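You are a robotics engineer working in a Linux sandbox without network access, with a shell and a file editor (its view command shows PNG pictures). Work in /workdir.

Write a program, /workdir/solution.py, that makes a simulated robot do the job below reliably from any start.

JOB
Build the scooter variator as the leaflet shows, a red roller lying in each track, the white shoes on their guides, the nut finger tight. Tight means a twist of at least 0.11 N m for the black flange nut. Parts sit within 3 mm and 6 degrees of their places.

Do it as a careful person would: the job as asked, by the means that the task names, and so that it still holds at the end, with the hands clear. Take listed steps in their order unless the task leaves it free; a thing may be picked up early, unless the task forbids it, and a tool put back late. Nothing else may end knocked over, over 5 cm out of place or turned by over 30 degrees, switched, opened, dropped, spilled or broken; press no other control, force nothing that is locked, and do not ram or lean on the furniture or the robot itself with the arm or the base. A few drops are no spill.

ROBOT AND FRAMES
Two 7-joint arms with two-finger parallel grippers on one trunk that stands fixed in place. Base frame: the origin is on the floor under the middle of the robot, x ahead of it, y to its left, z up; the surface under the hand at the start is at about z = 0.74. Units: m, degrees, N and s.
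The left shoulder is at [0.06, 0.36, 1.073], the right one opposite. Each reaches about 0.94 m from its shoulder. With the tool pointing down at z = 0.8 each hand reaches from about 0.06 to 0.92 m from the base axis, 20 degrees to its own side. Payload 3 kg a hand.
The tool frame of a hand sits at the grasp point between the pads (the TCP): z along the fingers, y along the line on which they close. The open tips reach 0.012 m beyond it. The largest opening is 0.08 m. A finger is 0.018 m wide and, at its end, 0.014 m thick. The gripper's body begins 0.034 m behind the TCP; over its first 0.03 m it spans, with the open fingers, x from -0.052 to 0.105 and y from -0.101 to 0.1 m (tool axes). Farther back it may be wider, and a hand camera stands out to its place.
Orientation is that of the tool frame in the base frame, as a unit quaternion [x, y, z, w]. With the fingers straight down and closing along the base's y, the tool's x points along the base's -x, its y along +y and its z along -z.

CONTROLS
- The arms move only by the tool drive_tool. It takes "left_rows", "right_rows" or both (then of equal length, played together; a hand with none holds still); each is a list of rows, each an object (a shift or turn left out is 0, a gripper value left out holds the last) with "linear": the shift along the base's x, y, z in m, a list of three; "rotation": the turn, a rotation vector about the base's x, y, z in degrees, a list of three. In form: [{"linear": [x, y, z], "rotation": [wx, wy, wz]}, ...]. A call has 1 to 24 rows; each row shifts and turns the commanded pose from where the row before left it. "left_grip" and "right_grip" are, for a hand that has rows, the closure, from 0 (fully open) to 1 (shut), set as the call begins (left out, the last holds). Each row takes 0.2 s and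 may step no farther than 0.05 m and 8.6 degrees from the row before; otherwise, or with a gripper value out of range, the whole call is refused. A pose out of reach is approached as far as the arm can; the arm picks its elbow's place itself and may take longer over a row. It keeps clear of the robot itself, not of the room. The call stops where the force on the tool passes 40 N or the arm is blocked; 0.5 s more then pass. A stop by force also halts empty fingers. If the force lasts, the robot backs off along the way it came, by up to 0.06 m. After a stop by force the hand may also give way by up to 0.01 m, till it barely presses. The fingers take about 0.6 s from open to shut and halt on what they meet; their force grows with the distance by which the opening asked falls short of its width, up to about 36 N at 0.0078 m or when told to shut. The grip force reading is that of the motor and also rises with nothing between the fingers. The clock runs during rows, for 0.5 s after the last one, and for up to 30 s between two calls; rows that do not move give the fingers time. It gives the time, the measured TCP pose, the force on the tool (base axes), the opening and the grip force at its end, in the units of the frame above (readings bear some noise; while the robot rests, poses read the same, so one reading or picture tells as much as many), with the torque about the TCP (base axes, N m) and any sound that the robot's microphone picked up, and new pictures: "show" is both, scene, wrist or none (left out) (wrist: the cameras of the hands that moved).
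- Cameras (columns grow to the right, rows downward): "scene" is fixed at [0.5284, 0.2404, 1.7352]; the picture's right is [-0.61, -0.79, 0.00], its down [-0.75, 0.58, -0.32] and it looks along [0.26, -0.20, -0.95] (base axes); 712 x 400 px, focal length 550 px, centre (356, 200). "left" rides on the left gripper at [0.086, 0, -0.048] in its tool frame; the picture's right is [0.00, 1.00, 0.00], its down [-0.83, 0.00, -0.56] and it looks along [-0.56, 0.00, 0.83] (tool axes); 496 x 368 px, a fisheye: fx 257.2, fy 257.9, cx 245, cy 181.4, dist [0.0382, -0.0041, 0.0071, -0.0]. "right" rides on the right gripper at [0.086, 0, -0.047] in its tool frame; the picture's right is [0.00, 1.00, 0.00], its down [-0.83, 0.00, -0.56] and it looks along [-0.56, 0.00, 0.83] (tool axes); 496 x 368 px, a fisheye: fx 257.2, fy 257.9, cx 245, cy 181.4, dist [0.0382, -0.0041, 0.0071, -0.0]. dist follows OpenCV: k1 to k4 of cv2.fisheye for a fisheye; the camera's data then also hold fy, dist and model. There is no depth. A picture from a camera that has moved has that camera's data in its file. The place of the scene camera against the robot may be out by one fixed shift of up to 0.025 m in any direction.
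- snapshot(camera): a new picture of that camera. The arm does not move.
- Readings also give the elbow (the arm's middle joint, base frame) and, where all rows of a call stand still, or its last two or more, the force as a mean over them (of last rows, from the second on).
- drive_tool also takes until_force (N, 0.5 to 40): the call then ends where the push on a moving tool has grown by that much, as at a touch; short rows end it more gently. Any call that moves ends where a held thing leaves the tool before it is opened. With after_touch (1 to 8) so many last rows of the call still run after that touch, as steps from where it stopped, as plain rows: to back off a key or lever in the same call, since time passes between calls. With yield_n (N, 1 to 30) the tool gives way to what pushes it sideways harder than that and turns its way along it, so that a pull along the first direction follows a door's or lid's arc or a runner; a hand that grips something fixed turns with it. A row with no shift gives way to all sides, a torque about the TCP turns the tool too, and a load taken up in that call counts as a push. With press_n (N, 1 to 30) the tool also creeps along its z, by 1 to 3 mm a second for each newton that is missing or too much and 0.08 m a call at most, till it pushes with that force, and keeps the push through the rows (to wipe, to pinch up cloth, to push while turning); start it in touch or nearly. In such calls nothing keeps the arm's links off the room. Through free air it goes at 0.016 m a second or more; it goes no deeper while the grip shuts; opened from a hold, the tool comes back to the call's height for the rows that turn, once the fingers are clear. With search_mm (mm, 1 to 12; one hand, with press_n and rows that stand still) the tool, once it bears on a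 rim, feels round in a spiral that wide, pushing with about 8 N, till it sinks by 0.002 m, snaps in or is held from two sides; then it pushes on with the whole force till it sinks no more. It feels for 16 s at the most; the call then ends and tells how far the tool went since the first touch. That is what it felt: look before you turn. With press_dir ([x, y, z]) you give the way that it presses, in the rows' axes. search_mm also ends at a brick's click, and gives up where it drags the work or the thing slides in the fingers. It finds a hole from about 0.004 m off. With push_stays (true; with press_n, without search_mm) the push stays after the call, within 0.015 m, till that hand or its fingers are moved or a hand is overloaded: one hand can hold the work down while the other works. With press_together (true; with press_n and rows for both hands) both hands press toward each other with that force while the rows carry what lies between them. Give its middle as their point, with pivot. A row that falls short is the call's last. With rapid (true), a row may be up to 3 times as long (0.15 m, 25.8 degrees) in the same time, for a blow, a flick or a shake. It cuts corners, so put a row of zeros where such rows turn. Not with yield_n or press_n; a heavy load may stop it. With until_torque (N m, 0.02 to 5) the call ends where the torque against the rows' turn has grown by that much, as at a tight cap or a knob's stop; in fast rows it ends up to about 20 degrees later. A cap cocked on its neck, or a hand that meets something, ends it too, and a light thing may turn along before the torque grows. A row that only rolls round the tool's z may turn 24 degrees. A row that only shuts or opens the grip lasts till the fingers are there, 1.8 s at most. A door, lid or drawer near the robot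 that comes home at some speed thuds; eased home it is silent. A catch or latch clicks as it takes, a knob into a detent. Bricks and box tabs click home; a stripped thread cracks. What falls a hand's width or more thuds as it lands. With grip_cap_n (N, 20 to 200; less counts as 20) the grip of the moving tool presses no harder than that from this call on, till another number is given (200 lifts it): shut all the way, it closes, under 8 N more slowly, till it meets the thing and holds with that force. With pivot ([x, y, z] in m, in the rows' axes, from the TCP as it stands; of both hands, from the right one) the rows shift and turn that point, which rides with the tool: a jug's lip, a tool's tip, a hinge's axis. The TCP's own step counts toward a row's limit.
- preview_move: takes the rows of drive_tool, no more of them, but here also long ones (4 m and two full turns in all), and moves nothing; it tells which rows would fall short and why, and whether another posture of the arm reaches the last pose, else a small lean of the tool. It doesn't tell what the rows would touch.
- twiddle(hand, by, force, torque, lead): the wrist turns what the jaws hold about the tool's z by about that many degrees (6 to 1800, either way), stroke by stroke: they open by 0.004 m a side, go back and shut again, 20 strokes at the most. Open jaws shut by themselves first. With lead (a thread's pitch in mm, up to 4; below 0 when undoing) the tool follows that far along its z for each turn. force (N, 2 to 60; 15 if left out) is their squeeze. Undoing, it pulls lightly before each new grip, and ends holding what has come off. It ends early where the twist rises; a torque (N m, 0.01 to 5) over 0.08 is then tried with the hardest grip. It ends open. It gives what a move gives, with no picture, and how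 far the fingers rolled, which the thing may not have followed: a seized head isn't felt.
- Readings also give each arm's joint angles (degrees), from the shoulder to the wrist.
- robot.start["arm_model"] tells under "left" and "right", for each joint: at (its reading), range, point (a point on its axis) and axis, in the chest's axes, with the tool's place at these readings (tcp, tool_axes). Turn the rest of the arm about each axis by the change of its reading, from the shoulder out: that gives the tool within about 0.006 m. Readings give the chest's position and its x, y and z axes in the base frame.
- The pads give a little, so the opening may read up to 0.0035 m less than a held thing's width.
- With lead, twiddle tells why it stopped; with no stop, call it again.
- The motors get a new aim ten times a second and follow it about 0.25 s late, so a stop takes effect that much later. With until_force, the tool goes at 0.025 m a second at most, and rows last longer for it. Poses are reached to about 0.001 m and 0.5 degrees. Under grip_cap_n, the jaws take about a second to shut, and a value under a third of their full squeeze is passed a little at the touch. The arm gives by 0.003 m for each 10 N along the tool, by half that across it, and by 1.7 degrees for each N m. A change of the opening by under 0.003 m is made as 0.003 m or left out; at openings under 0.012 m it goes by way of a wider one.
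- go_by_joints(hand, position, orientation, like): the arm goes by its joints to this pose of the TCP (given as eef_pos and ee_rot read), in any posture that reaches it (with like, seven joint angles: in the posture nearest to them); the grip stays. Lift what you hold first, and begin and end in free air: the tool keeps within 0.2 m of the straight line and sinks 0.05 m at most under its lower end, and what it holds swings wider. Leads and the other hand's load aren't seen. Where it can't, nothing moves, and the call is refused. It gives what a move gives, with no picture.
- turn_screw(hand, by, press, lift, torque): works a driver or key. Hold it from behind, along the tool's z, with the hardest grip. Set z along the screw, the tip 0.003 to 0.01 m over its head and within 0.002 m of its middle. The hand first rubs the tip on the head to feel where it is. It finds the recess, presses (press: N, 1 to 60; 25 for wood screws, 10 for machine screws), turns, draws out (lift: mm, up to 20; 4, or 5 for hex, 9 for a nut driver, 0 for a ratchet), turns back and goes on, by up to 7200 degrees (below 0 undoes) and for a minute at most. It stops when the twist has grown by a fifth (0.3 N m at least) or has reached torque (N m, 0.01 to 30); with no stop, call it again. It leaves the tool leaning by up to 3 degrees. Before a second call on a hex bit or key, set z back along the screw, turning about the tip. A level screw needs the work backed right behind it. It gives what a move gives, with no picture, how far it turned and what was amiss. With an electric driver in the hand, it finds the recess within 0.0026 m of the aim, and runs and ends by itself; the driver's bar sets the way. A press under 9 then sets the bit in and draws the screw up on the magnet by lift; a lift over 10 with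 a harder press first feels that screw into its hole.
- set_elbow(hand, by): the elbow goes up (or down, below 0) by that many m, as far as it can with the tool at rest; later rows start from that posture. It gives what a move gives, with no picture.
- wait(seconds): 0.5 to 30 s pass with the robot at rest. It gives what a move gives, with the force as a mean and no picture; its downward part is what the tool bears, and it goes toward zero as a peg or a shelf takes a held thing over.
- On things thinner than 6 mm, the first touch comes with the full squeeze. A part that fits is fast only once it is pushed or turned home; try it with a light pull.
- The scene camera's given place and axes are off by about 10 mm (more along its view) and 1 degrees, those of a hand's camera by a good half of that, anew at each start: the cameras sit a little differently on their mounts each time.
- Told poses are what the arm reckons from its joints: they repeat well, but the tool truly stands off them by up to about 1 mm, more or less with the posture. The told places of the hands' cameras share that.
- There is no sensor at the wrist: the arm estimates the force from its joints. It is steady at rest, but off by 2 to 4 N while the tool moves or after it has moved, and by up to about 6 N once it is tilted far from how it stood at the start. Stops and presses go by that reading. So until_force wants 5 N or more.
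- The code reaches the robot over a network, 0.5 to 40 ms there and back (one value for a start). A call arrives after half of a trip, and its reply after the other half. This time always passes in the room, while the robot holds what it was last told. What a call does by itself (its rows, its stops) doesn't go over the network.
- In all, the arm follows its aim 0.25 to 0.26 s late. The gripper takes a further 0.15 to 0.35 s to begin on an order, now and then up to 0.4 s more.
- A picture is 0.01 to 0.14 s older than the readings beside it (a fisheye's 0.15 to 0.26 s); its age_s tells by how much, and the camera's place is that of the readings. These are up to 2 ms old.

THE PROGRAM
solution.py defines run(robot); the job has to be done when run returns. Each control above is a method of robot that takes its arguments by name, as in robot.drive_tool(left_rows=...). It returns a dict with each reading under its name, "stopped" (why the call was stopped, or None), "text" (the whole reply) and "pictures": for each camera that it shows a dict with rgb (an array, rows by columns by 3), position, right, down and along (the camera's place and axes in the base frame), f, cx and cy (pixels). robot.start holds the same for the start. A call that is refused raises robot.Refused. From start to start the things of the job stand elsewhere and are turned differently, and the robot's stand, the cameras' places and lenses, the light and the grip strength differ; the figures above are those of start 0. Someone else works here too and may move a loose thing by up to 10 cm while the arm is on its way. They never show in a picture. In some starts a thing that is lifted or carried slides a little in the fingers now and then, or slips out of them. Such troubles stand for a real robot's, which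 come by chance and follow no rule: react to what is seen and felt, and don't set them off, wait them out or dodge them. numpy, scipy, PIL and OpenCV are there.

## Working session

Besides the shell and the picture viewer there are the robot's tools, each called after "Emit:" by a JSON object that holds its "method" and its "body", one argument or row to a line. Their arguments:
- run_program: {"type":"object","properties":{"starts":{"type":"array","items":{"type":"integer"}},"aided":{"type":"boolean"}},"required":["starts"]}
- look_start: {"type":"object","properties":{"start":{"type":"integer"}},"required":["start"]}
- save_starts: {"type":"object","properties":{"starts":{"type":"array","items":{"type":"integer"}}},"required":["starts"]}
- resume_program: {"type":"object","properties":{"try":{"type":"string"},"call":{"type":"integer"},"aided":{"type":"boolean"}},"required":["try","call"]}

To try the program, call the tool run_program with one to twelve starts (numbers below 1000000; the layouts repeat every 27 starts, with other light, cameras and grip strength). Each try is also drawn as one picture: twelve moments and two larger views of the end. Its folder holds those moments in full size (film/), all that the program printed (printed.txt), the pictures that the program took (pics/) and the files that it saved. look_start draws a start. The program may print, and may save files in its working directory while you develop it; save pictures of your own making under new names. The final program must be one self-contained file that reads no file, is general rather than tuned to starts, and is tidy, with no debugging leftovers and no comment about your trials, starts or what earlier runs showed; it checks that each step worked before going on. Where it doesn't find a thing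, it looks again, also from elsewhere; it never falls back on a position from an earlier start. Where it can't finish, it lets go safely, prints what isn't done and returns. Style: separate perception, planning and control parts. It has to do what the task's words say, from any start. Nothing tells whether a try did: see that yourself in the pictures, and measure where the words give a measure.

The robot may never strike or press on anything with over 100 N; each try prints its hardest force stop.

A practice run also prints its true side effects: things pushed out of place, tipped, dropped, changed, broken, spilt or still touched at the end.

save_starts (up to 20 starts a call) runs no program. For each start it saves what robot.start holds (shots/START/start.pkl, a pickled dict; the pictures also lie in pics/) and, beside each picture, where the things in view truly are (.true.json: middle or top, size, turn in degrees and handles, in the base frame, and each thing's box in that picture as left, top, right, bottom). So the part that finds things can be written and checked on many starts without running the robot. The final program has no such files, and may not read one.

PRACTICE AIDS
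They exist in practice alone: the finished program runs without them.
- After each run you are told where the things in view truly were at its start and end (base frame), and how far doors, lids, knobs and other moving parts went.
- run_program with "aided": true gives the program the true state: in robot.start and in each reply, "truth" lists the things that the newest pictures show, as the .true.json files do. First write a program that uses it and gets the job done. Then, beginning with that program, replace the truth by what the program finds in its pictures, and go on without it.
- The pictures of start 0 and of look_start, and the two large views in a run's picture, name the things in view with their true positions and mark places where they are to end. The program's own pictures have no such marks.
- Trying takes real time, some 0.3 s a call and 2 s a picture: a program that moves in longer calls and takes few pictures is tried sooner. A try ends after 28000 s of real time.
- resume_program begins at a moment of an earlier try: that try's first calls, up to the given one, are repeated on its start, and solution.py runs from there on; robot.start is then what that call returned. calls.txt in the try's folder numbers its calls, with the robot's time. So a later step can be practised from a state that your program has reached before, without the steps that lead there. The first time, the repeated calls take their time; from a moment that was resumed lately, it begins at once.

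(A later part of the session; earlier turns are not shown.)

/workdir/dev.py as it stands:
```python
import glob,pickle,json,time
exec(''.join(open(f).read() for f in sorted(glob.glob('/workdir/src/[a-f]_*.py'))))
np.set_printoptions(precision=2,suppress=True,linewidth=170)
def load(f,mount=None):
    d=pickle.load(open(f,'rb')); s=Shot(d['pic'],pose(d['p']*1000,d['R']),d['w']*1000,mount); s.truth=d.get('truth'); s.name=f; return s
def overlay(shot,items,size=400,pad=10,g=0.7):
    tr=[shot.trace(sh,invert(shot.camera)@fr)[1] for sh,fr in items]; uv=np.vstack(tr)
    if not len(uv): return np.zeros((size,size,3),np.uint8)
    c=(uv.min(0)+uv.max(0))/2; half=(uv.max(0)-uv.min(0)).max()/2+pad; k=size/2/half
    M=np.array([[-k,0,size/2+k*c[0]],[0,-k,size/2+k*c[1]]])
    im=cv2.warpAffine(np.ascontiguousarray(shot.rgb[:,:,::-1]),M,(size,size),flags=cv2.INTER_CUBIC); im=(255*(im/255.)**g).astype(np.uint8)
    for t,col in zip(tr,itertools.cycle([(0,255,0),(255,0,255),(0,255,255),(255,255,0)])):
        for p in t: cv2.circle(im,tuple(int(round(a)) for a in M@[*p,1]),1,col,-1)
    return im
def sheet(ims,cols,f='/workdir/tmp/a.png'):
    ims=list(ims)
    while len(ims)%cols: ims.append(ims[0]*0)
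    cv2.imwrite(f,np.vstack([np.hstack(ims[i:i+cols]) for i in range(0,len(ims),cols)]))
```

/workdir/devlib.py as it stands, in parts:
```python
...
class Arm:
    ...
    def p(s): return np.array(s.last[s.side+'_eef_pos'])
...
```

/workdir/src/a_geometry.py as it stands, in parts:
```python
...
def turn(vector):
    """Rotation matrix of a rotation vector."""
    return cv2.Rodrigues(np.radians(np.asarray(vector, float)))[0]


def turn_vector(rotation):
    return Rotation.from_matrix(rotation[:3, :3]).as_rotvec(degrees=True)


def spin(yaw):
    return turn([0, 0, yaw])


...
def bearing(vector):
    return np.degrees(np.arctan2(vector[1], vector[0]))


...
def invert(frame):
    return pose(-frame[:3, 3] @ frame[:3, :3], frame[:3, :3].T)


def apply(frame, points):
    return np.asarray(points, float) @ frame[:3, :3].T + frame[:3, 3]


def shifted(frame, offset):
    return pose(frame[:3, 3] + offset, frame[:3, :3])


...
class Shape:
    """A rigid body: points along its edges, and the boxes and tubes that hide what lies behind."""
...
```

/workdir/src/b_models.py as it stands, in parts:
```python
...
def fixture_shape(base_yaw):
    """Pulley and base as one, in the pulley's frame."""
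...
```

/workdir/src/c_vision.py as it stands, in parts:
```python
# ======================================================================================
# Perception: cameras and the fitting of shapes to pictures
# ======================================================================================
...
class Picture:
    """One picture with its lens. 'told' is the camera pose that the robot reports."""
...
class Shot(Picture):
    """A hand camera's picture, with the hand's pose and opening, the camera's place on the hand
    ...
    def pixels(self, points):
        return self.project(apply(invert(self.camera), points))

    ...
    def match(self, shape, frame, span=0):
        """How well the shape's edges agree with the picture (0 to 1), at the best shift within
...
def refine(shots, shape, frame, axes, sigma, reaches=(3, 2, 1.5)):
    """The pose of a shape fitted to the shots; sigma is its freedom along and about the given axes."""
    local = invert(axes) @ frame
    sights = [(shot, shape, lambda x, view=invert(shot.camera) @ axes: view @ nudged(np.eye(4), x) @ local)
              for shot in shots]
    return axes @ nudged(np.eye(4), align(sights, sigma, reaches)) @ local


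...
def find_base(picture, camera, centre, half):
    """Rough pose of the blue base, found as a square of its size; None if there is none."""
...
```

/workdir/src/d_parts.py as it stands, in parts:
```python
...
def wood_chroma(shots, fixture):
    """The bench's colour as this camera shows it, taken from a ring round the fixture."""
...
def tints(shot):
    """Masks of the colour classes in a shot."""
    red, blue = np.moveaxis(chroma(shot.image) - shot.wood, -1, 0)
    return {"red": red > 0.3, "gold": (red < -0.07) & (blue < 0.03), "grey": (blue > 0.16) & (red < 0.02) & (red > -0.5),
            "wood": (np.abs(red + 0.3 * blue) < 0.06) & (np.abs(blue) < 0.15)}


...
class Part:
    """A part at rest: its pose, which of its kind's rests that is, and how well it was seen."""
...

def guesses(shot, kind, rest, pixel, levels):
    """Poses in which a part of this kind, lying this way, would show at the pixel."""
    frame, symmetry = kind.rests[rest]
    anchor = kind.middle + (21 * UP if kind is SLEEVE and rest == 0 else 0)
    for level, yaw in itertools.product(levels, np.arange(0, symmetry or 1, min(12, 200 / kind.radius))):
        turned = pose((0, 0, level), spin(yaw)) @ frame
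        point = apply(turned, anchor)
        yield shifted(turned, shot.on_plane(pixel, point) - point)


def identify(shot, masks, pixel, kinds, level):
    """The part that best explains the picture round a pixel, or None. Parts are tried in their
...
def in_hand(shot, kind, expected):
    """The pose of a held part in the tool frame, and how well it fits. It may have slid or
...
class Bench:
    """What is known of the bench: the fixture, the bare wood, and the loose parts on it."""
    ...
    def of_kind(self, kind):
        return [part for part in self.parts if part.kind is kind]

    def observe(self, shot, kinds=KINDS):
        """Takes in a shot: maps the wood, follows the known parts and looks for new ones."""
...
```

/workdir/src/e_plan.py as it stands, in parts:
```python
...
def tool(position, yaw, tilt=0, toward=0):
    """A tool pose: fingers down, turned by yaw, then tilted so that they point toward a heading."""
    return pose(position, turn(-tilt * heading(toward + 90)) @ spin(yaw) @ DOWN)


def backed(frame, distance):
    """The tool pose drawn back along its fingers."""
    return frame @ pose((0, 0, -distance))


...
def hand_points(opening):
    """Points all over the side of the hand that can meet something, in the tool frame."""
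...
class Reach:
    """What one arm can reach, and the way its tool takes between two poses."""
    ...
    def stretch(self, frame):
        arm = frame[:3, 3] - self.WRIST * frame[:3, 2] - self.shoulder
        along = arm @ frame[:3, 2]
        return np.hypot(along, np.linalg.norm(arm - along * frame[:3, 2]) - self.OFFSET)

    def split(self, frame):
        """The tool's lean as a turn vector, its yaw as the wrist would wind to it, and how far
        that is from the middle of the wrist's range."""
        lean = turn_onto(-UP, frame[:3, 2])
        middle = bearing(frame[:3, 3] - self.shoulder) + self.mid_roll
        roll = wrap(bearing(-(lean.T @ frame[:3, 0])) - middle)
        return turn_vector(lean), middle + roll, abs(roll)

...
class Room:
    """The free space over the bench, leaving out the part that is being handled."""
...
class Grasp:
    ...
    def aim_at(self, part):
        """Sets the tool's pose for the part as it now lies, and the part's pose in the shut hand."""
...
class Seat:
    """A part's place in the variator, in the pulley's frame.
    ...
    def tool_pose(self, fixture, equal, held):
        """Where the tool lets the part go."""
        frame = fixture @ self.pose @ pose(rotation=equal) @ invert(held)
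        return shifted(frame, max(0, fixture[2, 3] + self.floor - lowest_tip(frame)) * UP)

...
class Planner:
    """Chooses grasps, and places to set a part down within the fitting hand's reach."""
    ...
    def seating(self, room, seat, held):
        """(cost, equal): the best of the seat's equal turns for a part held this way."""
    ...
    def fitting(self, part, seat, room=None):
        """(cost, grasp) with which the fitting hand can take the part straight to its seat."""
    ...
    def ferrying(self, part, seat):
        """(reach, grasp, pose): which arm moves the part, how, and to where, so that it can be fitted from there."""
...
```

```bash
cd /workdir; cat > src/f_control.py <<'E'

# ======================================================================================
# Control: one hand
# ======================================================================================


class Setback(Exception):
    """A step didn't work this time."""


class Hand:
    """Moves one arm, works its fingers and takes its camera's pictures."""

    SPAN = 80.0
    STILL = {"linear": [0, 0, 0]}

    def __init__(self, robot, side):
        self.robot, self.side, self.reply = robot, side, robot.start
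        self.reach = Reach(side, 1000 * np.array(robot.start["chest position"]))
        self.told_mount = invert(self.pose) @ Picture(robot.start["pictures"][side]).told
        self.mount = self.wood = None
        self.kind = self.held = self.held_width = None

    def _read(self, name):
        return np.array(self.reply[f"{self.side}_{name}"], float)

    @property
    def pose(self):
        return pose(1000 * self._read("eef_pos"), Rotation.from_quat(self._read("ee_rot")).as_matrix())

    @property
    def opening(self):
        return 1000 * float(self._read("gripper_width"))

    @property
    def force(self):
        return self._read("force")

    @property
    def points(self):
        """Points on the hand and on what it holds, in the tool frame."""
        own = hand_points(round(self.opening))
        return own if self.kind is None else np.vstack([own, apply(self.held, self.kind.shape.points)])

    def drive(self, rows, opening=None, **options):
        """One call of the drive; returns why it stopped short, if it did."""
        if opening is not None:
            options[f"{self.side}_grip"] = float(np.clip(1 - opening / self.SPAN, 0, 1))
        self.reply = self.robot.drive_tool(**{f"{self.side}_rows": rows}, **options)
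        if self.kind is not None and self.opening < self.held_width - 3:
            name, self.kind = self.kind.name, None
            raise Setback(f"the {name} slipped out of the fingers")
        return self.reply["stopped"]

    def rows(self, frames, stride=35):
        rows, here = [], self.pose
        for frame in frames:
            if np.linalg.norm(frame - here) > 1e-6:
                for there in self.reach.way(here, frame, stride):
                    rows.append({"linear": ((there[:3, 3] - here[:3, 3]) / 1000).tolist(),
                                 "rotation": turn_vector(there[:3, :3] @ here[:3, :3].T).tolist()})
                    here = there
        return rows + [self.STILL]

    def move(self, *frames, opening=None):
        """Goes through free air by way of these poses."""
        rows = self.rows(frames)
        for first in range(0, len(rows), 24):
            if self.drive(rows[first:first + 24], opening):
                raise Setback(f"the {self.side} hand was stopped on its way")
        if np.linalg.norm(self.pose[:3, 3] - frames[-1][:3, 3]) > 8:
            raise Setback(f"the {self.side} hand fell short of its aim")

    def hold_at(self, frame, within=0.45):
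        """Goes to a pose nearby and trims what the arm is off by."""
        for _ in range(3):
            if np.linalg.norm(self.pose[:3, 3] - frame[:3, 3]) < within and np.linalg.norm(
                    turn_vector(self.pose[:3, :3] @ frame[:3, :3].T)) < 0.45:
                break
            self.move(frame)

    def feel(self, frame, force=8, stride=5):
        """Goes slowly to a pose; returns whether it got there without a touch."""
        stride = max(stride, np.linalg.norm(frame[:3, 3] - self.pose[:3, 3]) / 20)
        return not self.drive(self.rows([frame], stride), until_force=force)

    def search(self, direction, width, force=10):
        """Presses the held part on, feeling round for the way in."""
        self.drive([self.STILL] * 2, press_n=force, search_mm=width, press_dir=direction.tolist())

    def set_opening(self, opening):
        self.kind = None
        self.drive([self.STILL] * 3, opening)

    def grip(self, grasp):
        """Shuts the fingers on a part; the opening tells whether they have it."""
        self.drive([self.STILL] * 4, 0)
        if not grasp.width - 4 < self.opening < grasp.width + 1.5:
            raise Setback(f"the fingers missed the {grasp.kind.name}")
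        self.kind, self.held, self.held_width = grasp.kind, grasp.held, self.opening

    def look(self):
        self.drive([self.STILL], show="wrist")
        data = self.reply["pictures"][self.side]
        return Shot(data, Picture(data).told @ invert(self.told_mount), self.opening, self.mount, self.wood)

    def twiddle(self, by, **options):
        self.kind = None
        self.reply = self.robot.twiddle(hand=self.side, by=by, **options)
        return self.reply["text"]
E
cat > src/g_task.py <<'E'

# ======================================================================================
# The job
# ======================================================================================

BENCH_LEVEL = 740.0


class Job:
    """Builds the variator step by step, checking each step before the next."""

    def __init__(self, robot):
        self.robot = robot
        self.fitter, self.helper = Hand(robot, "left"), Hand(robot, "right")
        self.bench = self.planner = self.fixture_shape = None
        self.seated = []

    # ---- getting about ----

    def park(self, hand):
        shoulder = hand.reach.shoulder
        goal = tool(shoulder + (440, np.sign(shoulder[1]) * 60, -70), 0)
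        if np.linalg.norm(hand.pose - goal) > 5:
            high = shifted(hand.pose, max(0, BENCH_LEVEL + 170 - hand.pose[2, 3]) * UP)
            hand.move(high, goal)

    def travel(self, hand, goal, opening=None, without=None):
        self.park(self.helper if hand is self.fitter else self.fitter)
        route = Room(self.bench, without).route(hand.reach, hand.pose, goal, hand.points)
        hand.move(*route, opening=opening)

    def look(self, hand):
        shot = hand.look()
        shot.blockers.append((self.fixture_shape, self.bench.fixture))
        shot.blockers += [(seat.kind.shape, self.bench.fixture @ seat.pose) for seat in self.seated]
        if hand.kind is not None:
            shot.blockers.append((hand.kind.shape, shot.hand @ hand.held))
        return shot

    # ---- learning the scene ----

    def rough_fixture(self):
        for name in ("left", "right", "scene"):
            picture = Picture(self.robot.start["pictures"][name])
            found = find_base(picture, picture.told, np.array([650, 0, BENCH_LEVEL]), 450)
            if found is not None:
                return found
        raise Setback("the fixture is not to be seen")

    def calibrate(self, hand, fixture, views):
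        self.park(self.helper if hand is self.fitter else self.fitter)
        shots = []
        for offset, yaw, tilt, toward, opening in views:
            hand.move(tool(fixture[:3, 3] + offset, yaw, tilt, toward), opening=opening)
            shots.append(hand.look())
        hand.mount, base, pulley, score = calibrate(shots, fixture)
        if score < 0.5:
            raise Setback("the pulley can't be made out")
        hand.wood = wood_chroma(shots, base)
        return base, pulley

    def learn_scene(self):
        rough = self.rough_fixture()
        rough, _ = self.calibrate(self.helper, rough, [
            ((-35, -20, 140), 10, 13, 30, 80), ((-35, -20, 140), 100, 15, 30, 20),
            ((-25, -10, 130), 160, 17, 30, 48), ((-15, -5, 120), 210, 30, 30, 80)])
        base, pulley = self.calibrate(self.fitter, rough, [
            ((-10, 2, 120), 80, 0, 0, 80), ((-10, 2, 120), -10, 0, 0, 48), ((-10, 2, 120), -100, 0, 0, 80),
            ((-10, 2, 120), -190, 0, 0, 20), ((-20, 8, 120), -200, 30, -20, 80)])
        self.fixture_shape = fixture_shape(bearing((invert(pulley) @ base)[:3, 0]))
        self.bench = Bench(pose(pulley[:3, 3], spin(bearing(pulley[:3, 0]))))
        self.planner = Planner(self.bench, self.fitter.reach, self.helper.reach)
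        self.survey()

    def survey(self):
        centre = self.bench.fixture[:3, 3]
        for hand, offset, tilt, toward in ((self.fitter, (-45, 260, 170), 30, 0), (self.fitter, (-165, 140, 170), 20, 0),
                                           (self.helper, (-65, -140, 150), 30, 20), (self.helper, (-35, -310, 150), 30, 0),
                                           (self.helper, (-125, -260, 210), 25, 0)):
            self.park(self.helper if hand is self.fitter else self.fitter)
            high = shifted(hand.pose, max(0, centre[2] + 150 - hand.pose[2, 3]) * UP)
            hand.move(high, tool(centre + offset, 180 + toward, tilt, toward), opening=80)
            self.bench.observe(self.look(hand))

    # ---- handling ----

    def pick(self, hand, part, grasp):
        """Takes a part up from the bench, after a close look at it."""
        self.travel(hand, backed(grasp.pose, 45), grasp.opening)
        shot = self.look(hand)
        seen = identify(shot, tints(shot), shot.pixels(anchor(part)), [part.kind], self.bench.level)
        self.bench.parts.remove(part)
        if seen is not None:
            self.bench.parts.append(seen)
        self.bench.observe(shot)
        if seen is None or seen.rest != part.rest or np.linalg.norm(seen.middle - part.middle) > 11:
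            raise Setback(f"the {part.kind.name} is not as it was")
        grasp.aim_at(seen)
        hand.move(backed(grasp.pose, 24))
        if not hand.feel(grasp.pose):
            raise Setback(f"the fingers met something at the {part.kind.name}")
        hand.hold_at(grasp.pose, 0.7)
        grasp.held[[0, 2], 3] = (invert(hand.pose) @ grasp.pose @ grasp.held)[[0, 2], 3]
        hand.grip(grasp)
        self.bench.parts.remove(seen)
        hand.move(shifted(hand.pose, 25 * UP))

    def check_grip(self, hand):
        """Measures how the held part sits in the fingers now."""
        shot = self.look(hand)
        held, score = in_hand(shot, hand.kind, hand.held)
        if score > 0.3:
            hand.held = held
        return shot

    def put_down(self, hand, goal):
        kind = hand.kind
        self.travel(hand, shifted(goal @ invert(hand.held), 22 * UP))
        self.check_grip(hand)
        frame = goal @ invert(hand.held)
        hand.move(shifted(frame, 8 * UP))
        hand.feel(shifted(frame, -3 * UP), 6, 2.5)
        self.bench.parts.append(Part(kind, hand.pose @ hand.held))
        hand.set_opening(hand.opening + 12)
        hand.move(backed(hand.pose, 30))

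    def fetch(self, seat):
        """Gets a part for this seat into the fitting hand."""
        for _ in range(3):
            options = [(*self.planner.fitting(part, seat), part) for part in self.bench.of_kind(seat.kind)]
            if not options:
                raise Setback(f"no {seat.kind.name} is to be seen")
            _, grasp, part = min(options, key=lambda item: item[0])
            if grasp is not None:
                return self.pick(self.fitter, part, grasp)
            plan = self.planner.ferrying(part, seat)
            if plan is None:
                raise Setback(f"the {seat.kind.name} is out of reach")
            reach, grasp, goal = plan
            hand = self.fitter if reach is self.fitter.reach else self.helper
            self.pick(hand, part, grasp)
            self.put_down(hand, goal)
        raise Setback(f"the {seat.kind.name} didn't come within reach")

    def sight(self, seat, equal):
        """Looks at the held part and the fixture together: the tool pose that seats the part."""
        hand = self.fitter
        shot = self.check_grip(hand)
        fixture = self.fixture_in(shot)
        return seat.tool_pose(fixture, equal, hand.held) @ invert(shot.hand) @ hand.pose, fixture

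    def fixture_in(self, shot):
        """The fixture's pose as this shot shows it, which takes in the arm's own error there."""
        fixture = self.bench.fixture
        return refine([shot], self.fixture_shape, fixture, fixture @ pose((0, 0, 50)), [1, 1, 0.7, 0.15, 0.15, 0.3])

    def insert(self, seat):
        hand = self.fitter
        _, equal = self.planner.seating(Room(self.bench), seat, hand.held)
        frame = seat.tool_pose(self.bench.fixture, equal, hand.held)
        lift = frame[2, 3] - (self.bench.fixture @ seat.pose @ pose(rotation=equal) @ invert(hand.held))[2, 3]
        entry = seat.entry - lift
        self.travel(hand, shifted(frame, (entry + 25) * UP))
        hand.feel(shifted(frame, (entry + 8) * UP))
        frame, fixture = self.sight(seat, equal)
        hand.hold_at(shifted(frame, (entry + 4) * UP))
        if seat.kind is NUT:
            return self.screw_on(frame, entry)
        if seat.kind is PLATE:
            hand.feel(shifted(frame, 15 * UP))
            frame, fixture = self.sight(seat, equal)
            hand.hold_at(shifted(frame, 13.5 * UP))
        sink = 2.5 if lift < 0.1 else 0
        for _ in range(3):
            hand.feel(shifted(frame, -sink * UP), 7)
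            if hand.pose[2, 3] < frame[2, 3] + 1.5:
                break
            hand.search(-UP, 2)
            if hand.pose[2, 3] < frame[2, 3] + 1.5:
                break
            frame[:2, 3] = hand.pose[:2, 3]
        self.check_grip(hand)
        hand.set_opening(hand.held_width + 6)
        hand.move(shifted(hand.pose, 45 * UP))
        hand.set_opening(50)
        self.look(hand)
        self.seated.append(seat)

    def screw_on(self, frame, entry):
        hand = self.fitter
        hand.feel(shifted(frame, (entry - 6) * UP), 6, 2)
        self.check_grip(hand)
        for _ in range(4):
            hand.twiddle(1800, force=20, torque=0.25, lead=1.25)
            self.look(hand)
        hand.move(shifted(hand.pose, 45 * UP))
        self.look(hand)

    def fit(self, seat):
        for _ in range(3):
            try:
                self.fetch(seat)
                return self.insert(seat)
            except Setback as setback:
                print(setback)
                self.survey()
        raise Setback("gave up")

    def seats(self):
        return ([Seat(SLEEVE)] + [Seat(ROLLER, yaw) for yaw in TRACKS] + [Seat(PLATE)]
                + [Seat(SHOE, yaw) for yaw in GUIDES] + [Seat(NUT)])

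    def run(self):
        if self.bench is None:
            self.learn_scene()
        for seat in self.seats()[len(self.seated):]:
            self.fit(seat)
        self.park(self.fitter)


def run(robot):
    Job(robot).run()
E
python - <<'E'
s=open('/workdir/src/d_parts.py').read()
s=s.replace('''def guesses(shot, kind, rest, pixel, levels):
    """Poses in which a part of this kind, lying this way, would show at the pixel."""
    frame, symmetry = kind.rests[rest]
    anchor = kind.middle + (21 * UP if kind is SLEEVE and rest == 0 else 0)
    for level, yaw in itertools.product(levels, np.arange(0, symmetry or 1, min(12, 200 / kind.radius))):
        turned = pose((0, 0, level), spin(yaw)) @ frame
        point = apply(turned, anchor)
''','''def anchor(part):
    """The point of a part at which its colour shows. A standing sleeve mirrors the bench but for its top."""
    return part.middle + (21 * UP if part.kind is SLEEVE and part.rest == 0 else 0)


def guesses(shot, kind, rest, pixel, levels):
    """Poses in which a part of this kind, lying this way, would show at the pixel."""
    frame, symmetry = kind.rests[rest]
    for level, yaw in itertools.product(levels, np.arange(0, symmetry or 1, min(12, 200 / kind.radius))):
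        turned = pose((0, 0, level), spin(yaw)) @ frame
        point = anchor(Part(kind, turned, rest))
''')
open('/workdir/src/d_parts.py','w').write(s)
E
cat > src/z_debug.py <<'E'


# ---------------- practice wrapper (not part of the final program) ----------------
import pickle as _pk, os as _os, time as _time, traceback as _tb, sys as _sys
np.set_printoptions(precision=2, suppress=True, linewidth=200)
_LOG = open('log.txt', 'w'); _N = [0, 0]
def _log(*a): print(*a, file=_LOG, flush=True)
def _f(v): return ' '.join('%.1f' % a for a in np.ravel(v))
def _rel(a, b):
    return _f(a[:3, 3] - b[:3, 3]) + ' / ' + _f(turn_vector(a[:3, :3] @ b[:3, :3].T))
class _Robot:
    def __init__(s, robot): s._r = robot; s.start = robot.start; s.Refused = robot.Refused
    def __getattr__(s, name):
        def call(**k):
            r = getattr(s._r, name)(**k); _N[0] += 1
            side = k.get('hand') or ('left' if 'left_rows' in k else 'right')
            opts = {a: b for a, b in k.items() if not a.endswith('rows') and a not in ('hand', 'press_dir')}
            if side + '_eef_pos' in r:
                _log('  #%d' % _N[0], side[0], name if name != 'drive_tool' else len(k[side + '_rows']), *['%s=%s' % (a[-9:], round(b, 2) if isinstance(b, float) else b) for a, b in opts.items()],
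                     '|', _f(np.array(r[side + '_eef_pos']) * 1e3), 'F', _f(r[side + '_force']), 'w%.1f' % (r[side + '_gripper_width'] * 1e3), (r['stopped'] or '')[:90],
                     *[l for l in r['text'].split('\n') if l.split(':')[0] not in r and 'joints allow' not in l and l[:90] != (r['stopped'] or '')[:90] and not l.startswith('picture')][:3])
            s.last = r
            return r
        return call
def _wrap(owner, name, before=None, after=None):
    old = getattr(owner, name) if not isinstance(owner, dict) else owner[name]
    def new(*a, **k):
        if before: before(*a, **k)
        r = old(*a, **k)
        if after: after(r, *a, **k)
        return r
    if isinstance(owner, dict): owner[name] = new
    else: setattr(owner, name, new)
_KN = {k.name: k for k in KINDS}
def _parts(job): return [(p.kind.name, p.pose, p.rest, p.score) for p in job.bench.parts]
def _save_shot(shot, hand):
    _N[1] = _N[0]; job = _JOB[0]
    _pk.dump(dict(pic=hand.reply['pictures'][hand.side], hand=shot.hand, opening=shot.opening, mount=hand.mount, wood=hand.wood, truth=hand.reply.get('truth'),
                  kind=hand.kind and hand.kind.name, held=hand.held, fixture=job.bench and job.bench.fixture, parts=job.bench and _parts(job),
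                  seated=[(s.kind.name, s.yaw) for s in job.seated]), open('s%03d.pkl' % _N[0], 'wb'))
def _checkpoint(job, seat):
    _log('=== fit', seat.kind.name, seat.yaw, 'call', _N[0], 'clock', job.robot.last.get('clock') if hasattr(job.robot, '__dict__') and 'last' in job.robot.__dict__ else '')
    _pk.dump(dict(hands=[(h.told_mount, h.mount, h.wood) for h in (job.fitter, job.helper)], fixture=job.bench.fixture, shape=vars(job.fixture_shape), seen=job.bench.seen, wood=job.bench.wood,
                  parts=_parts(job), seated=len(job.seated), n=_N[0], more=getattr(job, 'memory', None)), open('cp%03d.pkl' % _N[0], 'wb'))
_wrap(Hand, 'look', after=_save_shot)
_wrap(Job, 'fit', before=_checkpoint)
_wrap(Job, 'survey', after=lambda r, job, *a, **k: _log('survey:', *['%s%s(%s)%.2f' % (p.kind.name[:3], p.rest or '', _f(p.middle), p.score) for p in job.bench.parts]))
_wrap(Job, 'pick', before=lambda job, hand, part, g: _log('pick', hand.side, part.kind.name, _f(part.middle), 'yaw %.0f tilt %d cant %d off %d stretch %.0f' % (g.yaw, g.tilt, g.cant, g.offset, hand.reach.stretch(g.pose))))
_wrap(Job, 'fixture_in', after=lambda r, job, shot: _log(' fixture', _rel(r @ pose((0, 0, 50)), job.bench.fixture @ pose((0, 0, 50))), '%.2f' % (shot.match(job.fixture_shape, r)[0] or 0)))
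_wrap(Job, 'sight', after=lambda r, job, *a: _log(' aim', _f(r[0][:3, 3]), 'from here', _rel(r[0], job.fitter.pose)))
_wrap(globals(), 'in_hand', after=lambda r, shot, kind, e: _log(' in hand', _rel(r[0] @ pose(kind.middle), e @ pose(kind.middle)), '%.2f' % r[1]))
_wrap(Grasp, 'aim_at')
_JOB = [None]
def run(robot):
    robot = _Robot(robot); cfg = eval(open('/workdir/cfg.txt').read())
    cp = None
    if robot.start.get('clock', 0) > 0.5:
        cp = _pk.load(open('/workdir/' + cfg['cp'], 'rb')); _N[0] = cp['n']
        robot.start = dict(robot.start); robot.start['pictures'] = {s: robot._r.snapshot(camera=s)['pictures'][s] for s in ('left', 'right')}; _N[0] += 2
    job = _JOB[0] = Job(robot)
    if cp:
        for h, v in zip((job.fitter, job.helper), cp['hands']): h.told_mount, h.mount, h.wood = v
        job.bench = Bench(cp['fixture']); job.bench.seen, job.bench.wood = cp['seen'], cp['wood']
        job.bench.parts = [Part(_KN[n], *r) for n, *r in cp['parts']]
        job.fixture_shape = Shape(); vars(job.fixture_shape).update(cp['shape'])
        job.planner = Planner(job.bench, job.fitter.reach, job.helper.reach); job.seated = job.seats()[:cp['seated']]
    if 'upto' in cfg:
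        seats = job.seats()[:cfg['upto']]; job.seats = lambda: seats
    if 'hook' in cfg: exec(open('/workdir/' + cfg['hook']).read(), globals()); hook(job)
    t0 = _time.time()
    try: job.run()
    except Exception: _log(_tb.format_exc()); print(_tb.format_exc()[-600:])
    _log('end; real time %.0f' % (_time.time() - t0))
E
cat > build.py <<'E'
import glob,sys
s=''.join(open(f).read() for f in sorted(glob.glob('/workdir/src/[a-g]_*.py')))
if len(sys.argv)>1:
    open('/workdir/cfg.txt','w').write(sys.argv[1]); s+=open('/workdir/src/z_debug.py').read()
compile(s,'solution.py','exec'); open('/workdir/solution.py','w').write(s); print(len(s.splitlines()),'lines')
E
sed -i 's/\[a-f\]_/[a-g]_/' dev.py; cat >> dev.py <<'E'
KN={k.name:k for k in KINDS}; FIX=fixture_shape(0)
def shot(run,n):
    f=glob.glob(f'/workdir/runs/{run:03d}_*/s{n:03d}.pkl')[0] if isinstance(run,int) else f'/workdir/runs/{run}/s{n:03d}.pkl'
    d=pickle.load(open(f,'rb')); s=Shot(d['pic'],d['hand'],d['opening'],d['mount'],d['wood']); s.d=d; s.fixture=d['fixture']; s.kind=KN.get(d['kind']); s.held=d['held']
    s.seated=[Seat(KN[a],y) for a,y in d['seated']]
    if s.fixture is not None: s.blockers+=[(FIX,s.fixture)]+[(t.kind.shape,s.fixture@t.pose) for t in s.seated]
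    if s.kind: s.blockers.append((s.kind.shape,s.hand@s.held))
    return s
def rel(a,b): return ' '.join('%.2f'%v for v in a[:3,3]-b[:3,3])+' / '+' '.join('%.2f'%v for v in turn_vector(a[:3,:3]@b[:3,:3].T))
E
cat > show.py <<'E'
import sys
from dev import *
run=sys.argv[1]; scale=float(sys.argv[2]); cols=int(sys.argv[3]); ims=[]
for n in sys.argv[4:]:
    im=shot(run,int(n)).rgb[::-1,::-1,::-1]
    if scale>1: im=im[20:260,110:390]
    im=cv2.resize(np.ascontiguousarray(im),None,fx=scale,fy=scale,interpolation=cv2.INTER_CUBIC if scale>1 else cv2.INTER_AREA)
    cv2.putText(im,n,(5,im.shape[0]-8),0,0.6,(0,255,255),2); ims.append(im)
sheet(ims,cols)
E
python build.py "{'upto':3}"
```

```text
1537 lines
```

Emit:
{"method": "run_program", "body": {
  "starts": [0],
  "aided": true
}}

```text
start 0: the program ran to its end; ended at 226 s after 113 calls; force stops 0; side effects: none; picture: runs/010_start0/film.png
truly, at the start (base frame, m): pulley sleeve middle [0.665, -0.001, 0.761], turned -65.0 degrees; ramp plate middle [0.869, -0.165, 0.747], turned -63.0 degrees; red roller weight middle [0.755, 0.38, 0.757], turned -90.0 degrees; red roller weight middle [0.755, 0.33, 0.757], turned -90.0 degrees; red roller weight middle [0.755, 0.28, 0.757], turned -90.0 degrees; red roller weight middle [0.855, 0.38, 0.757], turned -90.0 degrees; red roller weight middle [0.848, 0.33, 0.757], turned -90.0 degrees; red roller weight middle [0.855, 0.28, 0.757], turned -90.0 degrees; white guide shoe middle [0.679, -0.193, 0.749], turned -14.0 degrees; white guide shoe middle [0.664, -0.239, 0.749], turned 26.0 degrees; white guide shoe middle [0.741, -0.312, 0.749], turned 25.0 degrees; black flange nut middle [0.91, -0.28, 0.746], turned -77.0 degrees
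truly, at the end (base frame, m): pulley sleeve middle [0.785, 0.06, 0.773], turned -110.0 degrees; ramp plate middle [0.869, -0.165, 0.747], turned -63.0 degrees; red roller weight middle [0.808, 0.073, 0.778], turned -150.0 degrees; red roller weight middle [0.755, 0.33, 0.757], turned -90.0 degrees; red roller weight middle [0.785, 0.086, 0.778], turned -90.0 degrees; red roller weight middle [0.855, 0.38, 0.757], turned -90.0 degrees; red roller weight middle [0.848, 0.33, 0.757], turned -90.0 degrees; red roller weight middle [0.855, 0.28, 0.757], turned -90.0 degrees; white guide shoe middle [0.679, -0.193, 0.749], turned -14.0 degrees; white guide shoe middle [0.664, -0.239, 0.749], turned 26.0 degrees; white guide shoe middle [0.741, -0.312, 0.749], turned 25.0 degrees; black flange nut middle [0.91, -0.28, 0.746], turned -77.0 degrees; black damper rubber middle [0.685, -0.492, 0.754], turned -90.0 degrees; black damper rubber middle [0.685, -0.577, 0.754], turned -90.0 degrees; black damper rubber middle [0.81, -0.492, 0.754], turned -90.0 degrees; black damper rubber middle [0.81, -0.577, 0.754], turned -90.0 degrees
the roller is not as it was
```

```bash
cd /workdir; tail -n +28 runs/010_start0/log.txt | cut -c1-260
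```

```text
  #28 r 24 ight_grip=0.0 | 682.2 -138.7 908.5 F -0.1 1.0 -1.1 w79.5 
  #29 r 6 ight_grip=0.0 | 720.1 -80.6 889.5 F -1.8 0.4 -2.1 w79.5 
  #30 r 1 show=wrist | 720.1 -80.8 889.6 F -1.8 0.5 -2.1 w79.5 
  #31 r 7 ight_grip=0.0 | 749.7 -250.8 889.6 F 1.1 -0.5 -1.6 w79.5 
  #32 r 1 show=wrist | 749.8 -250.4 889.8 F 1.0 -0.3 -1.6 w79.5 
  #33 r 6 ight_grip=0.0 | 659.3 -200.6 950.2 F 1.0 1.8 -0.8 w79.5 
  #34 r 1 show=wrist | 659.5 -201.0 950.2 F 1.0 1.2 -1.0 w79.5 
survey: rol(849.8 327.4 749.1)0.69 rol(857.0 381.1 749.1)0.68 rol(756.7 281.7 749.1)0.64 rol(754.4 328.6 757.1)0.64 rol(756.7 384.8 749.1)0.63 sle(664.4 1.6 761.1)0.73 sho(741.8 -312.5 750.1)0.63 nut(911.7 -279.8 746.1)0.79 ram(869.9 -164.7 743.1)0.73 sho(664.
=== fit sleeve 0 call 34 clock 77.4
pick left sleeve 664.4 1.6 761.1 yaw 45 tilt 0 cant 0 off 0 stretch 620
  #35 r 24 | 513.6 -402.4 998.2 F -0.7 1.0 -2.6 w79.5 
  #36 r 3 | 501.1 -419.6 1002.3 F 0.3 0.8 -2.0 w79.5 
  #37 l 15 left_grip=0.55 | 664.6 1.4 826.4 F 0.0 -0.3 -1.0 w36.3 
  #38 l 1 show=wrist | 664.7 1.6 826.6 F 0.1 -0.3 -1.1 w36.3 
  #39 l 2 | 664.1 -1.4 806.1 F -0.5 -1.1 -0.8 w36.3 
  #40 l 6 til_force=8 | 664.1 -1.1 782.0 F -0.7 0.1 0.1 w36.3 
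  #41 l 4 left_grip=1.0 | 664.1 -1.1 782.0 F -1.0 0.0 0.0 w23.2 
  #42 l 2 | 664.1 -1.3 807.7 F -0.4 -0.6 -1.2 w23.2 
  #43 l 9 | 784.2 59.3 888.9 F -0.6 -0.9 -1.6 w23.2 
  #44 l 5 til_force=8 | 785.6 59.3 871.8 F -1.0 -0.9 0.0 w23.2 
  #45 l 1 show=wrist | 785.6 59.3 872.0 F -1.0 -0.8 0.1 w23.2 
 in hand -2.4 -0.0 2.1 / 0.1 1.1 -0.0 0.80
 fixture 0.1 0.2 0.1 / -0.0 0.0 0.0 0.86
 aim 782.5 59.6 799.6 from here -3.1 0.3 -72.4 / 0.4 -0.9 0.3
  #46 l 2 | 782.2 59.8 868.6 F 0.1 -0.9 -1.0 w23.2 
  #47 l 15 til_force=7 | 784.0 59.8 800.5 F 4.9 0.4 -0.3 w23.2 
  #48 l 1 show=wrist | 784.0 59.8 800.4 F 4.8 0.4 -0.3 w23.2 
 in hand 1.7 -0.1 -3.3 / -0.1 -5.5 -0.0 0.61
  #49 l 3 left_grip=0.64 | 784.0 59.7 800.8 F -0.5 -0.2 -0.6 w29.3 
  #50 l 3 | 782.2 59.4 845.4 F 0.7 -1.1 0.0 w29.3 
  #51 l 3 left_grip=0.38 | 782.3 59.5 845.3 F 0.7 -1.1 -0.3 w50.3 
  #52 l 1 show=wrist | 782.3 59.5 845.3 F 0.8 -1.2 -0.3 w50.3 
=== fit roller 30 call 52 clock 110.9
pick left roller 756.7 384.8 749.1 yaw 268 tilt 0 cant 0 off 5 stretch 617
  #53 l 16 left_grip=0.68 | 755.7 380.0 808.0 F 0.1 -0.6 -0.6 w26.3 
  #54 l 1 show=wrist | 755.8 379.9 808.1 F 0.1 -0.5 -0.6 w26.3 
  #55 l 2 | 754.3 374.9 796.1 F 0.0 -0.5 -0.4 w26.3 
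  #56 l 6 til_force=8 | 754.7 374.1 771.3 F 0.7 -1.0 0.3 w26.3 
  #57 l 2 | 754.4 375.7 771.6 F 0.4 -1.1 0.2 w26.3 
  #58 l 2 | 754.6 374.2 771.5 F -0.3 -0.8 -1.0 w26.3 
  #59 l 2 | 754.3 375.0 771.9 F 0.9 -0.6 -1.1 w26.3 
  #60 l 4 left_grip=1.0 | 754.3 374.8 771.9 F 0.9 -0.3 -0.9 w12.9 
  #61 l 2 | 753.9 374.7 796.2 F 0.0 -0.8 -0.8 w12.9 
  #62 l 14 | 803.7 69.3 837.9 F 0.0 -0.1 -1.1 w12.9 
  #63 l 5 til_force=8 | 802.9 70.0 820.9 F 0.0 -0.1 -2.0 w12.9 
  #64 l 1 show=wrist | 803.0 70.0 821.1 F 0.2 0.0 -2.0 w12.9 
 in hand -4.9 0.1 4.3 / -0.1 0.6 0.2 0.86
 fixture -0.2 -0.1 0.2 / 0.1 -0.1 0.0 0.78
 aim 807.3 72.9 803.0 from here 4.3 2.9 -18.1 / -0.2 0.3 0.5
  #65 l 2 | 805.9 72.6 817.3 F -5.7 -0.6 0.0 w12.9 
  #66 l 2 | 806.0 72.6 817.3 F -10.4 0.3 1.4 w12.9 
  #67 l 2 | 806.1 72.4 817.1 F -15.2 1.9 3.7 w12.9 
  #68 l 4 til_force=7 | 807.0 68.6 805.9 F 0.2 -1.0 0.4 w12.9 stopped in row 4 (left hand): the force on the tool changed by as much as was asked; the c
  #69 l 2 press_n=10 search_mm=2 | 805.1 71.1 797.3 F 1.8 0.7 -0.1 w12.9 stopped in row 2 (left hand): it sank and bears again, or is held from two sides; the comm
  #70 l 1 show=wrist | 805.1 71.1 797.3 F 1.5 0.4 -0.7 w12.9 
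 in hand 3.0 -0.0 -3.8 / 0.0 0.7 -0.1 0.88
  #71 l 3 left_grip=0.76 | 805.0 71.0 797.3 F 0.6 0.0 -1.1 w18.9 
  #72 l 3 | 805.3 70.9 842.1 F -0.4 -0.1 -1.8 w18.9 
  #73 l 3 left_grip=0.38 | 805.4 70.9 842.1 F -0.4 0.1 -1.9 w49.8 
  #74 l 1 show=wrist | 805.4 70.9 842.2 F -0.4 0.0 -1.8 w49.8 
=== fit roller 90 call 74 clock 148.6
pick left roller 755.0 265.7 749.1 yaw 273 tilt 0 cant 0 off 5 stretch 623
  #75 l 11 left_grip=0.68 | 754.5 261.5 808.2 F -0.2 0.0 -1.4 w25.9 
  #76 l 1 show=wrist | 755.2 261.4 808.1 F -0.7 0.0 -0.6 w25.9 
  #77 l 20 left_grip=0.0 | 739.1 318.4 909.1 F 1.1 -0.8 -0.8 w79.9 
  #78 l 1 show=wrist | 739.2 318.6 909.4 F 1.4 -1.2 0.0 w79.9 
  #79 l 6 left_grip=0.0 | 618.8 198.7 909.6 F 0.2 -0.6 -1.4 w79.9 
  #80 l 1 show=wrist | 619.0 199.0 909.6 F 0.2 -0.5 -1.4 w79.9 
  #81 l 24 | 513.2 394.6 993.1 F 0.4 -0.7 -1.0 w79.9 
  #82 l 4 | 499.1 420.0 1003.4 F -0.2 -1.0 -0.5 w79.9 
  #83 r 24 ight_grip=0.0 | 681.1 -138.9 908.4 F 1.9 1.6 -0.4 w79.5 
  #84 r 6 ight_grip=0.0 | 718.0 -80.0 889.5 F 0.0 1.8 -1.2 w79.5 
  #85 r 1 show=wrist | 718.0 -80.2 889.6 F 0.0 1.7 -1.2 w79.5 
  #86 r 7 ight_grip=0.0 | 750.2 -250.8 889.2 F -1.2 1.9 -2.0 w79.5 
  #87 r 1 show=wrist | 750.2 -250.8 889.2 F -1.7 2.0 -2.6 w79.5 
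  #88 r 6 ight_grip=0.0 | 659.3 -200.2 950.2 F -0.1 0.9 -2.6 w79.5 
  #89 r 1 show=wrist | 659.4 -200.5 950.0 F -0.2 0.9 -2.3 w79.5 
survey: rol(754.4 328.6 757.1)0.64 sho(741.8 -312.5 750.1)0.63 nut(911.7 -279.8 746.1)0.79 ram(869.9 -164.7 743.1)0.73 sho(664.3 -239.0 750.1)0.67 sho(679.6 -192.8 750.1)0.68 rol(754.9 279.4 757.1)0.80 rol(847.9 328.9 757.1)0.75 rol(854.9 379.4 757.1)0.64
pick left roller 754.9 279.4 757.1 yaw 272 tilt 0 cant 0 off 5 stretch 620
  #90 r 24 | 512.7 -402.3 998.2 F 0.1 0.2 -1.2 w79.5 
  #91 r 3 | 500.3 -419.4 1002.0 F 1.0 2.0 -2.1 w79.5 
  #92 l 12 left_grip=0.68 | 755.6 275.1 816.3 F -0.4 1.1 -1.7 w25.9 
  #93 l 1 show=wrist | 755.5 275.1 816.3 F -0.7 0.9 -1.6 w25.9 
  #94 l 2 | 756.4 268.1 788.2 F -0.3 0.0 -0.5 w25.9 
  #95 l 6 til_force=8 | 755.2 268.6 763.3 F -0.5 0.0 -0.2 w25.9 
  #96 l 2 | 756.7 269.0 763.1 F -1.2 -0.1 -2.2 w25.9 
  #97 l 2 | 756.2 268.0 764.4 F -1.0 -1.2 -2.4 w25.9 
  #98 l 2 | 755.4 268.4 763.2 F -0.4 -0.3 -1.9 w25.9 
  #99 l 4 left_grip=1.0 | 755.9 269.4 763.4 F -1.0 -0.7 -1.8 w13.4 
  #100 l 2 | 755.5 269.5 788.0 F 0.2 0.3 -0.4 w13.4 
  #101 l 11 | 784.5 81.2 838.0 F -0.2 0.0 -0.2 w13.4 
  #102 l 5 til_force=8 | 784.4 81.9 820.8 F -0.5 0.1 -0.6 w13.4 
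  #103 l 1 show=wrist | 784.5 81.9 820.9 F -0.6 0.1 -0.6 w13.4 
 in hand 1.7 0.1 -4.4 / -0.0 0.5 0.3 0.88
 fixture 0.0 -0.2 -0.3 / 0.0 0.1 0.1 0.80
 aim 784.4 80.5 801.5 from here -0.1 -1.4 -19.4 / -0.4 0.0 0.3
  #104 l 2 | 784.4 80.0 816.5 F 0.1 0.0 -0.5 w13.4 
  #105 l 2 | 784.3 80.3 816.9 F -0.8 -1.1 -0.5 w13.4 
  #106 l 2 | 784.2 80.6 816.0 F 0.0 0.7 0.0 w13.4 
  #107 l 4 til_force=7 | 784.9 80.7 802.0 F -0.4 0.3 -0.9 w13.4 
  #108 l 1 show=wrist | 784.9 80.7 802.1 F -0.4 0.6 -0.9 w13.4 
 in hand -0.2 0.1 -0.0 / -0.0 0.0 0.1 0.83
  #109 l 3 left_grip=0.76 | 784.9 80.6 802.1 F -0.4 0.4 -0.8 w19.5 
  #110 l 3 | 784.6 81.1 847.1 F 0.2 -0.6 -1.0 w19.5 
  #111 l 3 left_grip=0.38 | 784.9 80.7 846.9 F 0.3 0.2 -1.4 w50.4 
  #112 l 1 show=wrist | 784.9 80.7 846.9 F 0.2 0.1 -1.4 w50.4 
  #113 l 16 | 499.4 420.1 1003.1 F 0.5 -0.8 -0.7 w50.4 
end; real time 118
```

```bash
cd /workdir; cat > t12.py <<'E'
from dev import *
ims=[]
s=shot(10,45); ims.append(overlay(s,[(SLEEVE.shape,s.hand@s.held)],370,g=0.6))
s=shot(10,38); ims.append(overlay(s,[(SLEEVE.shape,pose((664.5,-1.3,740)))],370,g=0.6))
s=shot(10,64); ims.append(overlay(s,[(ROLLER.shape,s.hand@s.held)],370))
s=shot(10,70); ims.append(overlay(s,[(ROLLER.shape,s.hand@s.held)],370))
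s=shot(10,54); ims.append(overlay(s,[(ROLLER.shape,pose((754.6,379.7,757),spin(-90)@turn((90,0,0))))],370))
s=shot(10,93); ims.append(overlay(s,[(ROLLER.shape,pose((754.9,279.6,757),spin(-90)@turn((90,0,0))))],370))
s=shot(10,112); ims.append(overlay(s,[(ROLLER.shape,s.fixture@Seat(ROLLER,y).pose) for y in (30,90)]+[(SLEEVE.shape,s.fixture@Seat(SLEEVE).pose)],370))
s=shot(10,108); ims.append(overlay(s,[(ROLLER.shape,s.fixture@Seat(ROLLER,y).pose) for y in (30,)]+[(SLEEVE.shape,s.fixture@Seat(SLEEVE).pose)],370,pad=40))
sheet(ims,4)
E
python t12.py
```

```text
(no output)
```

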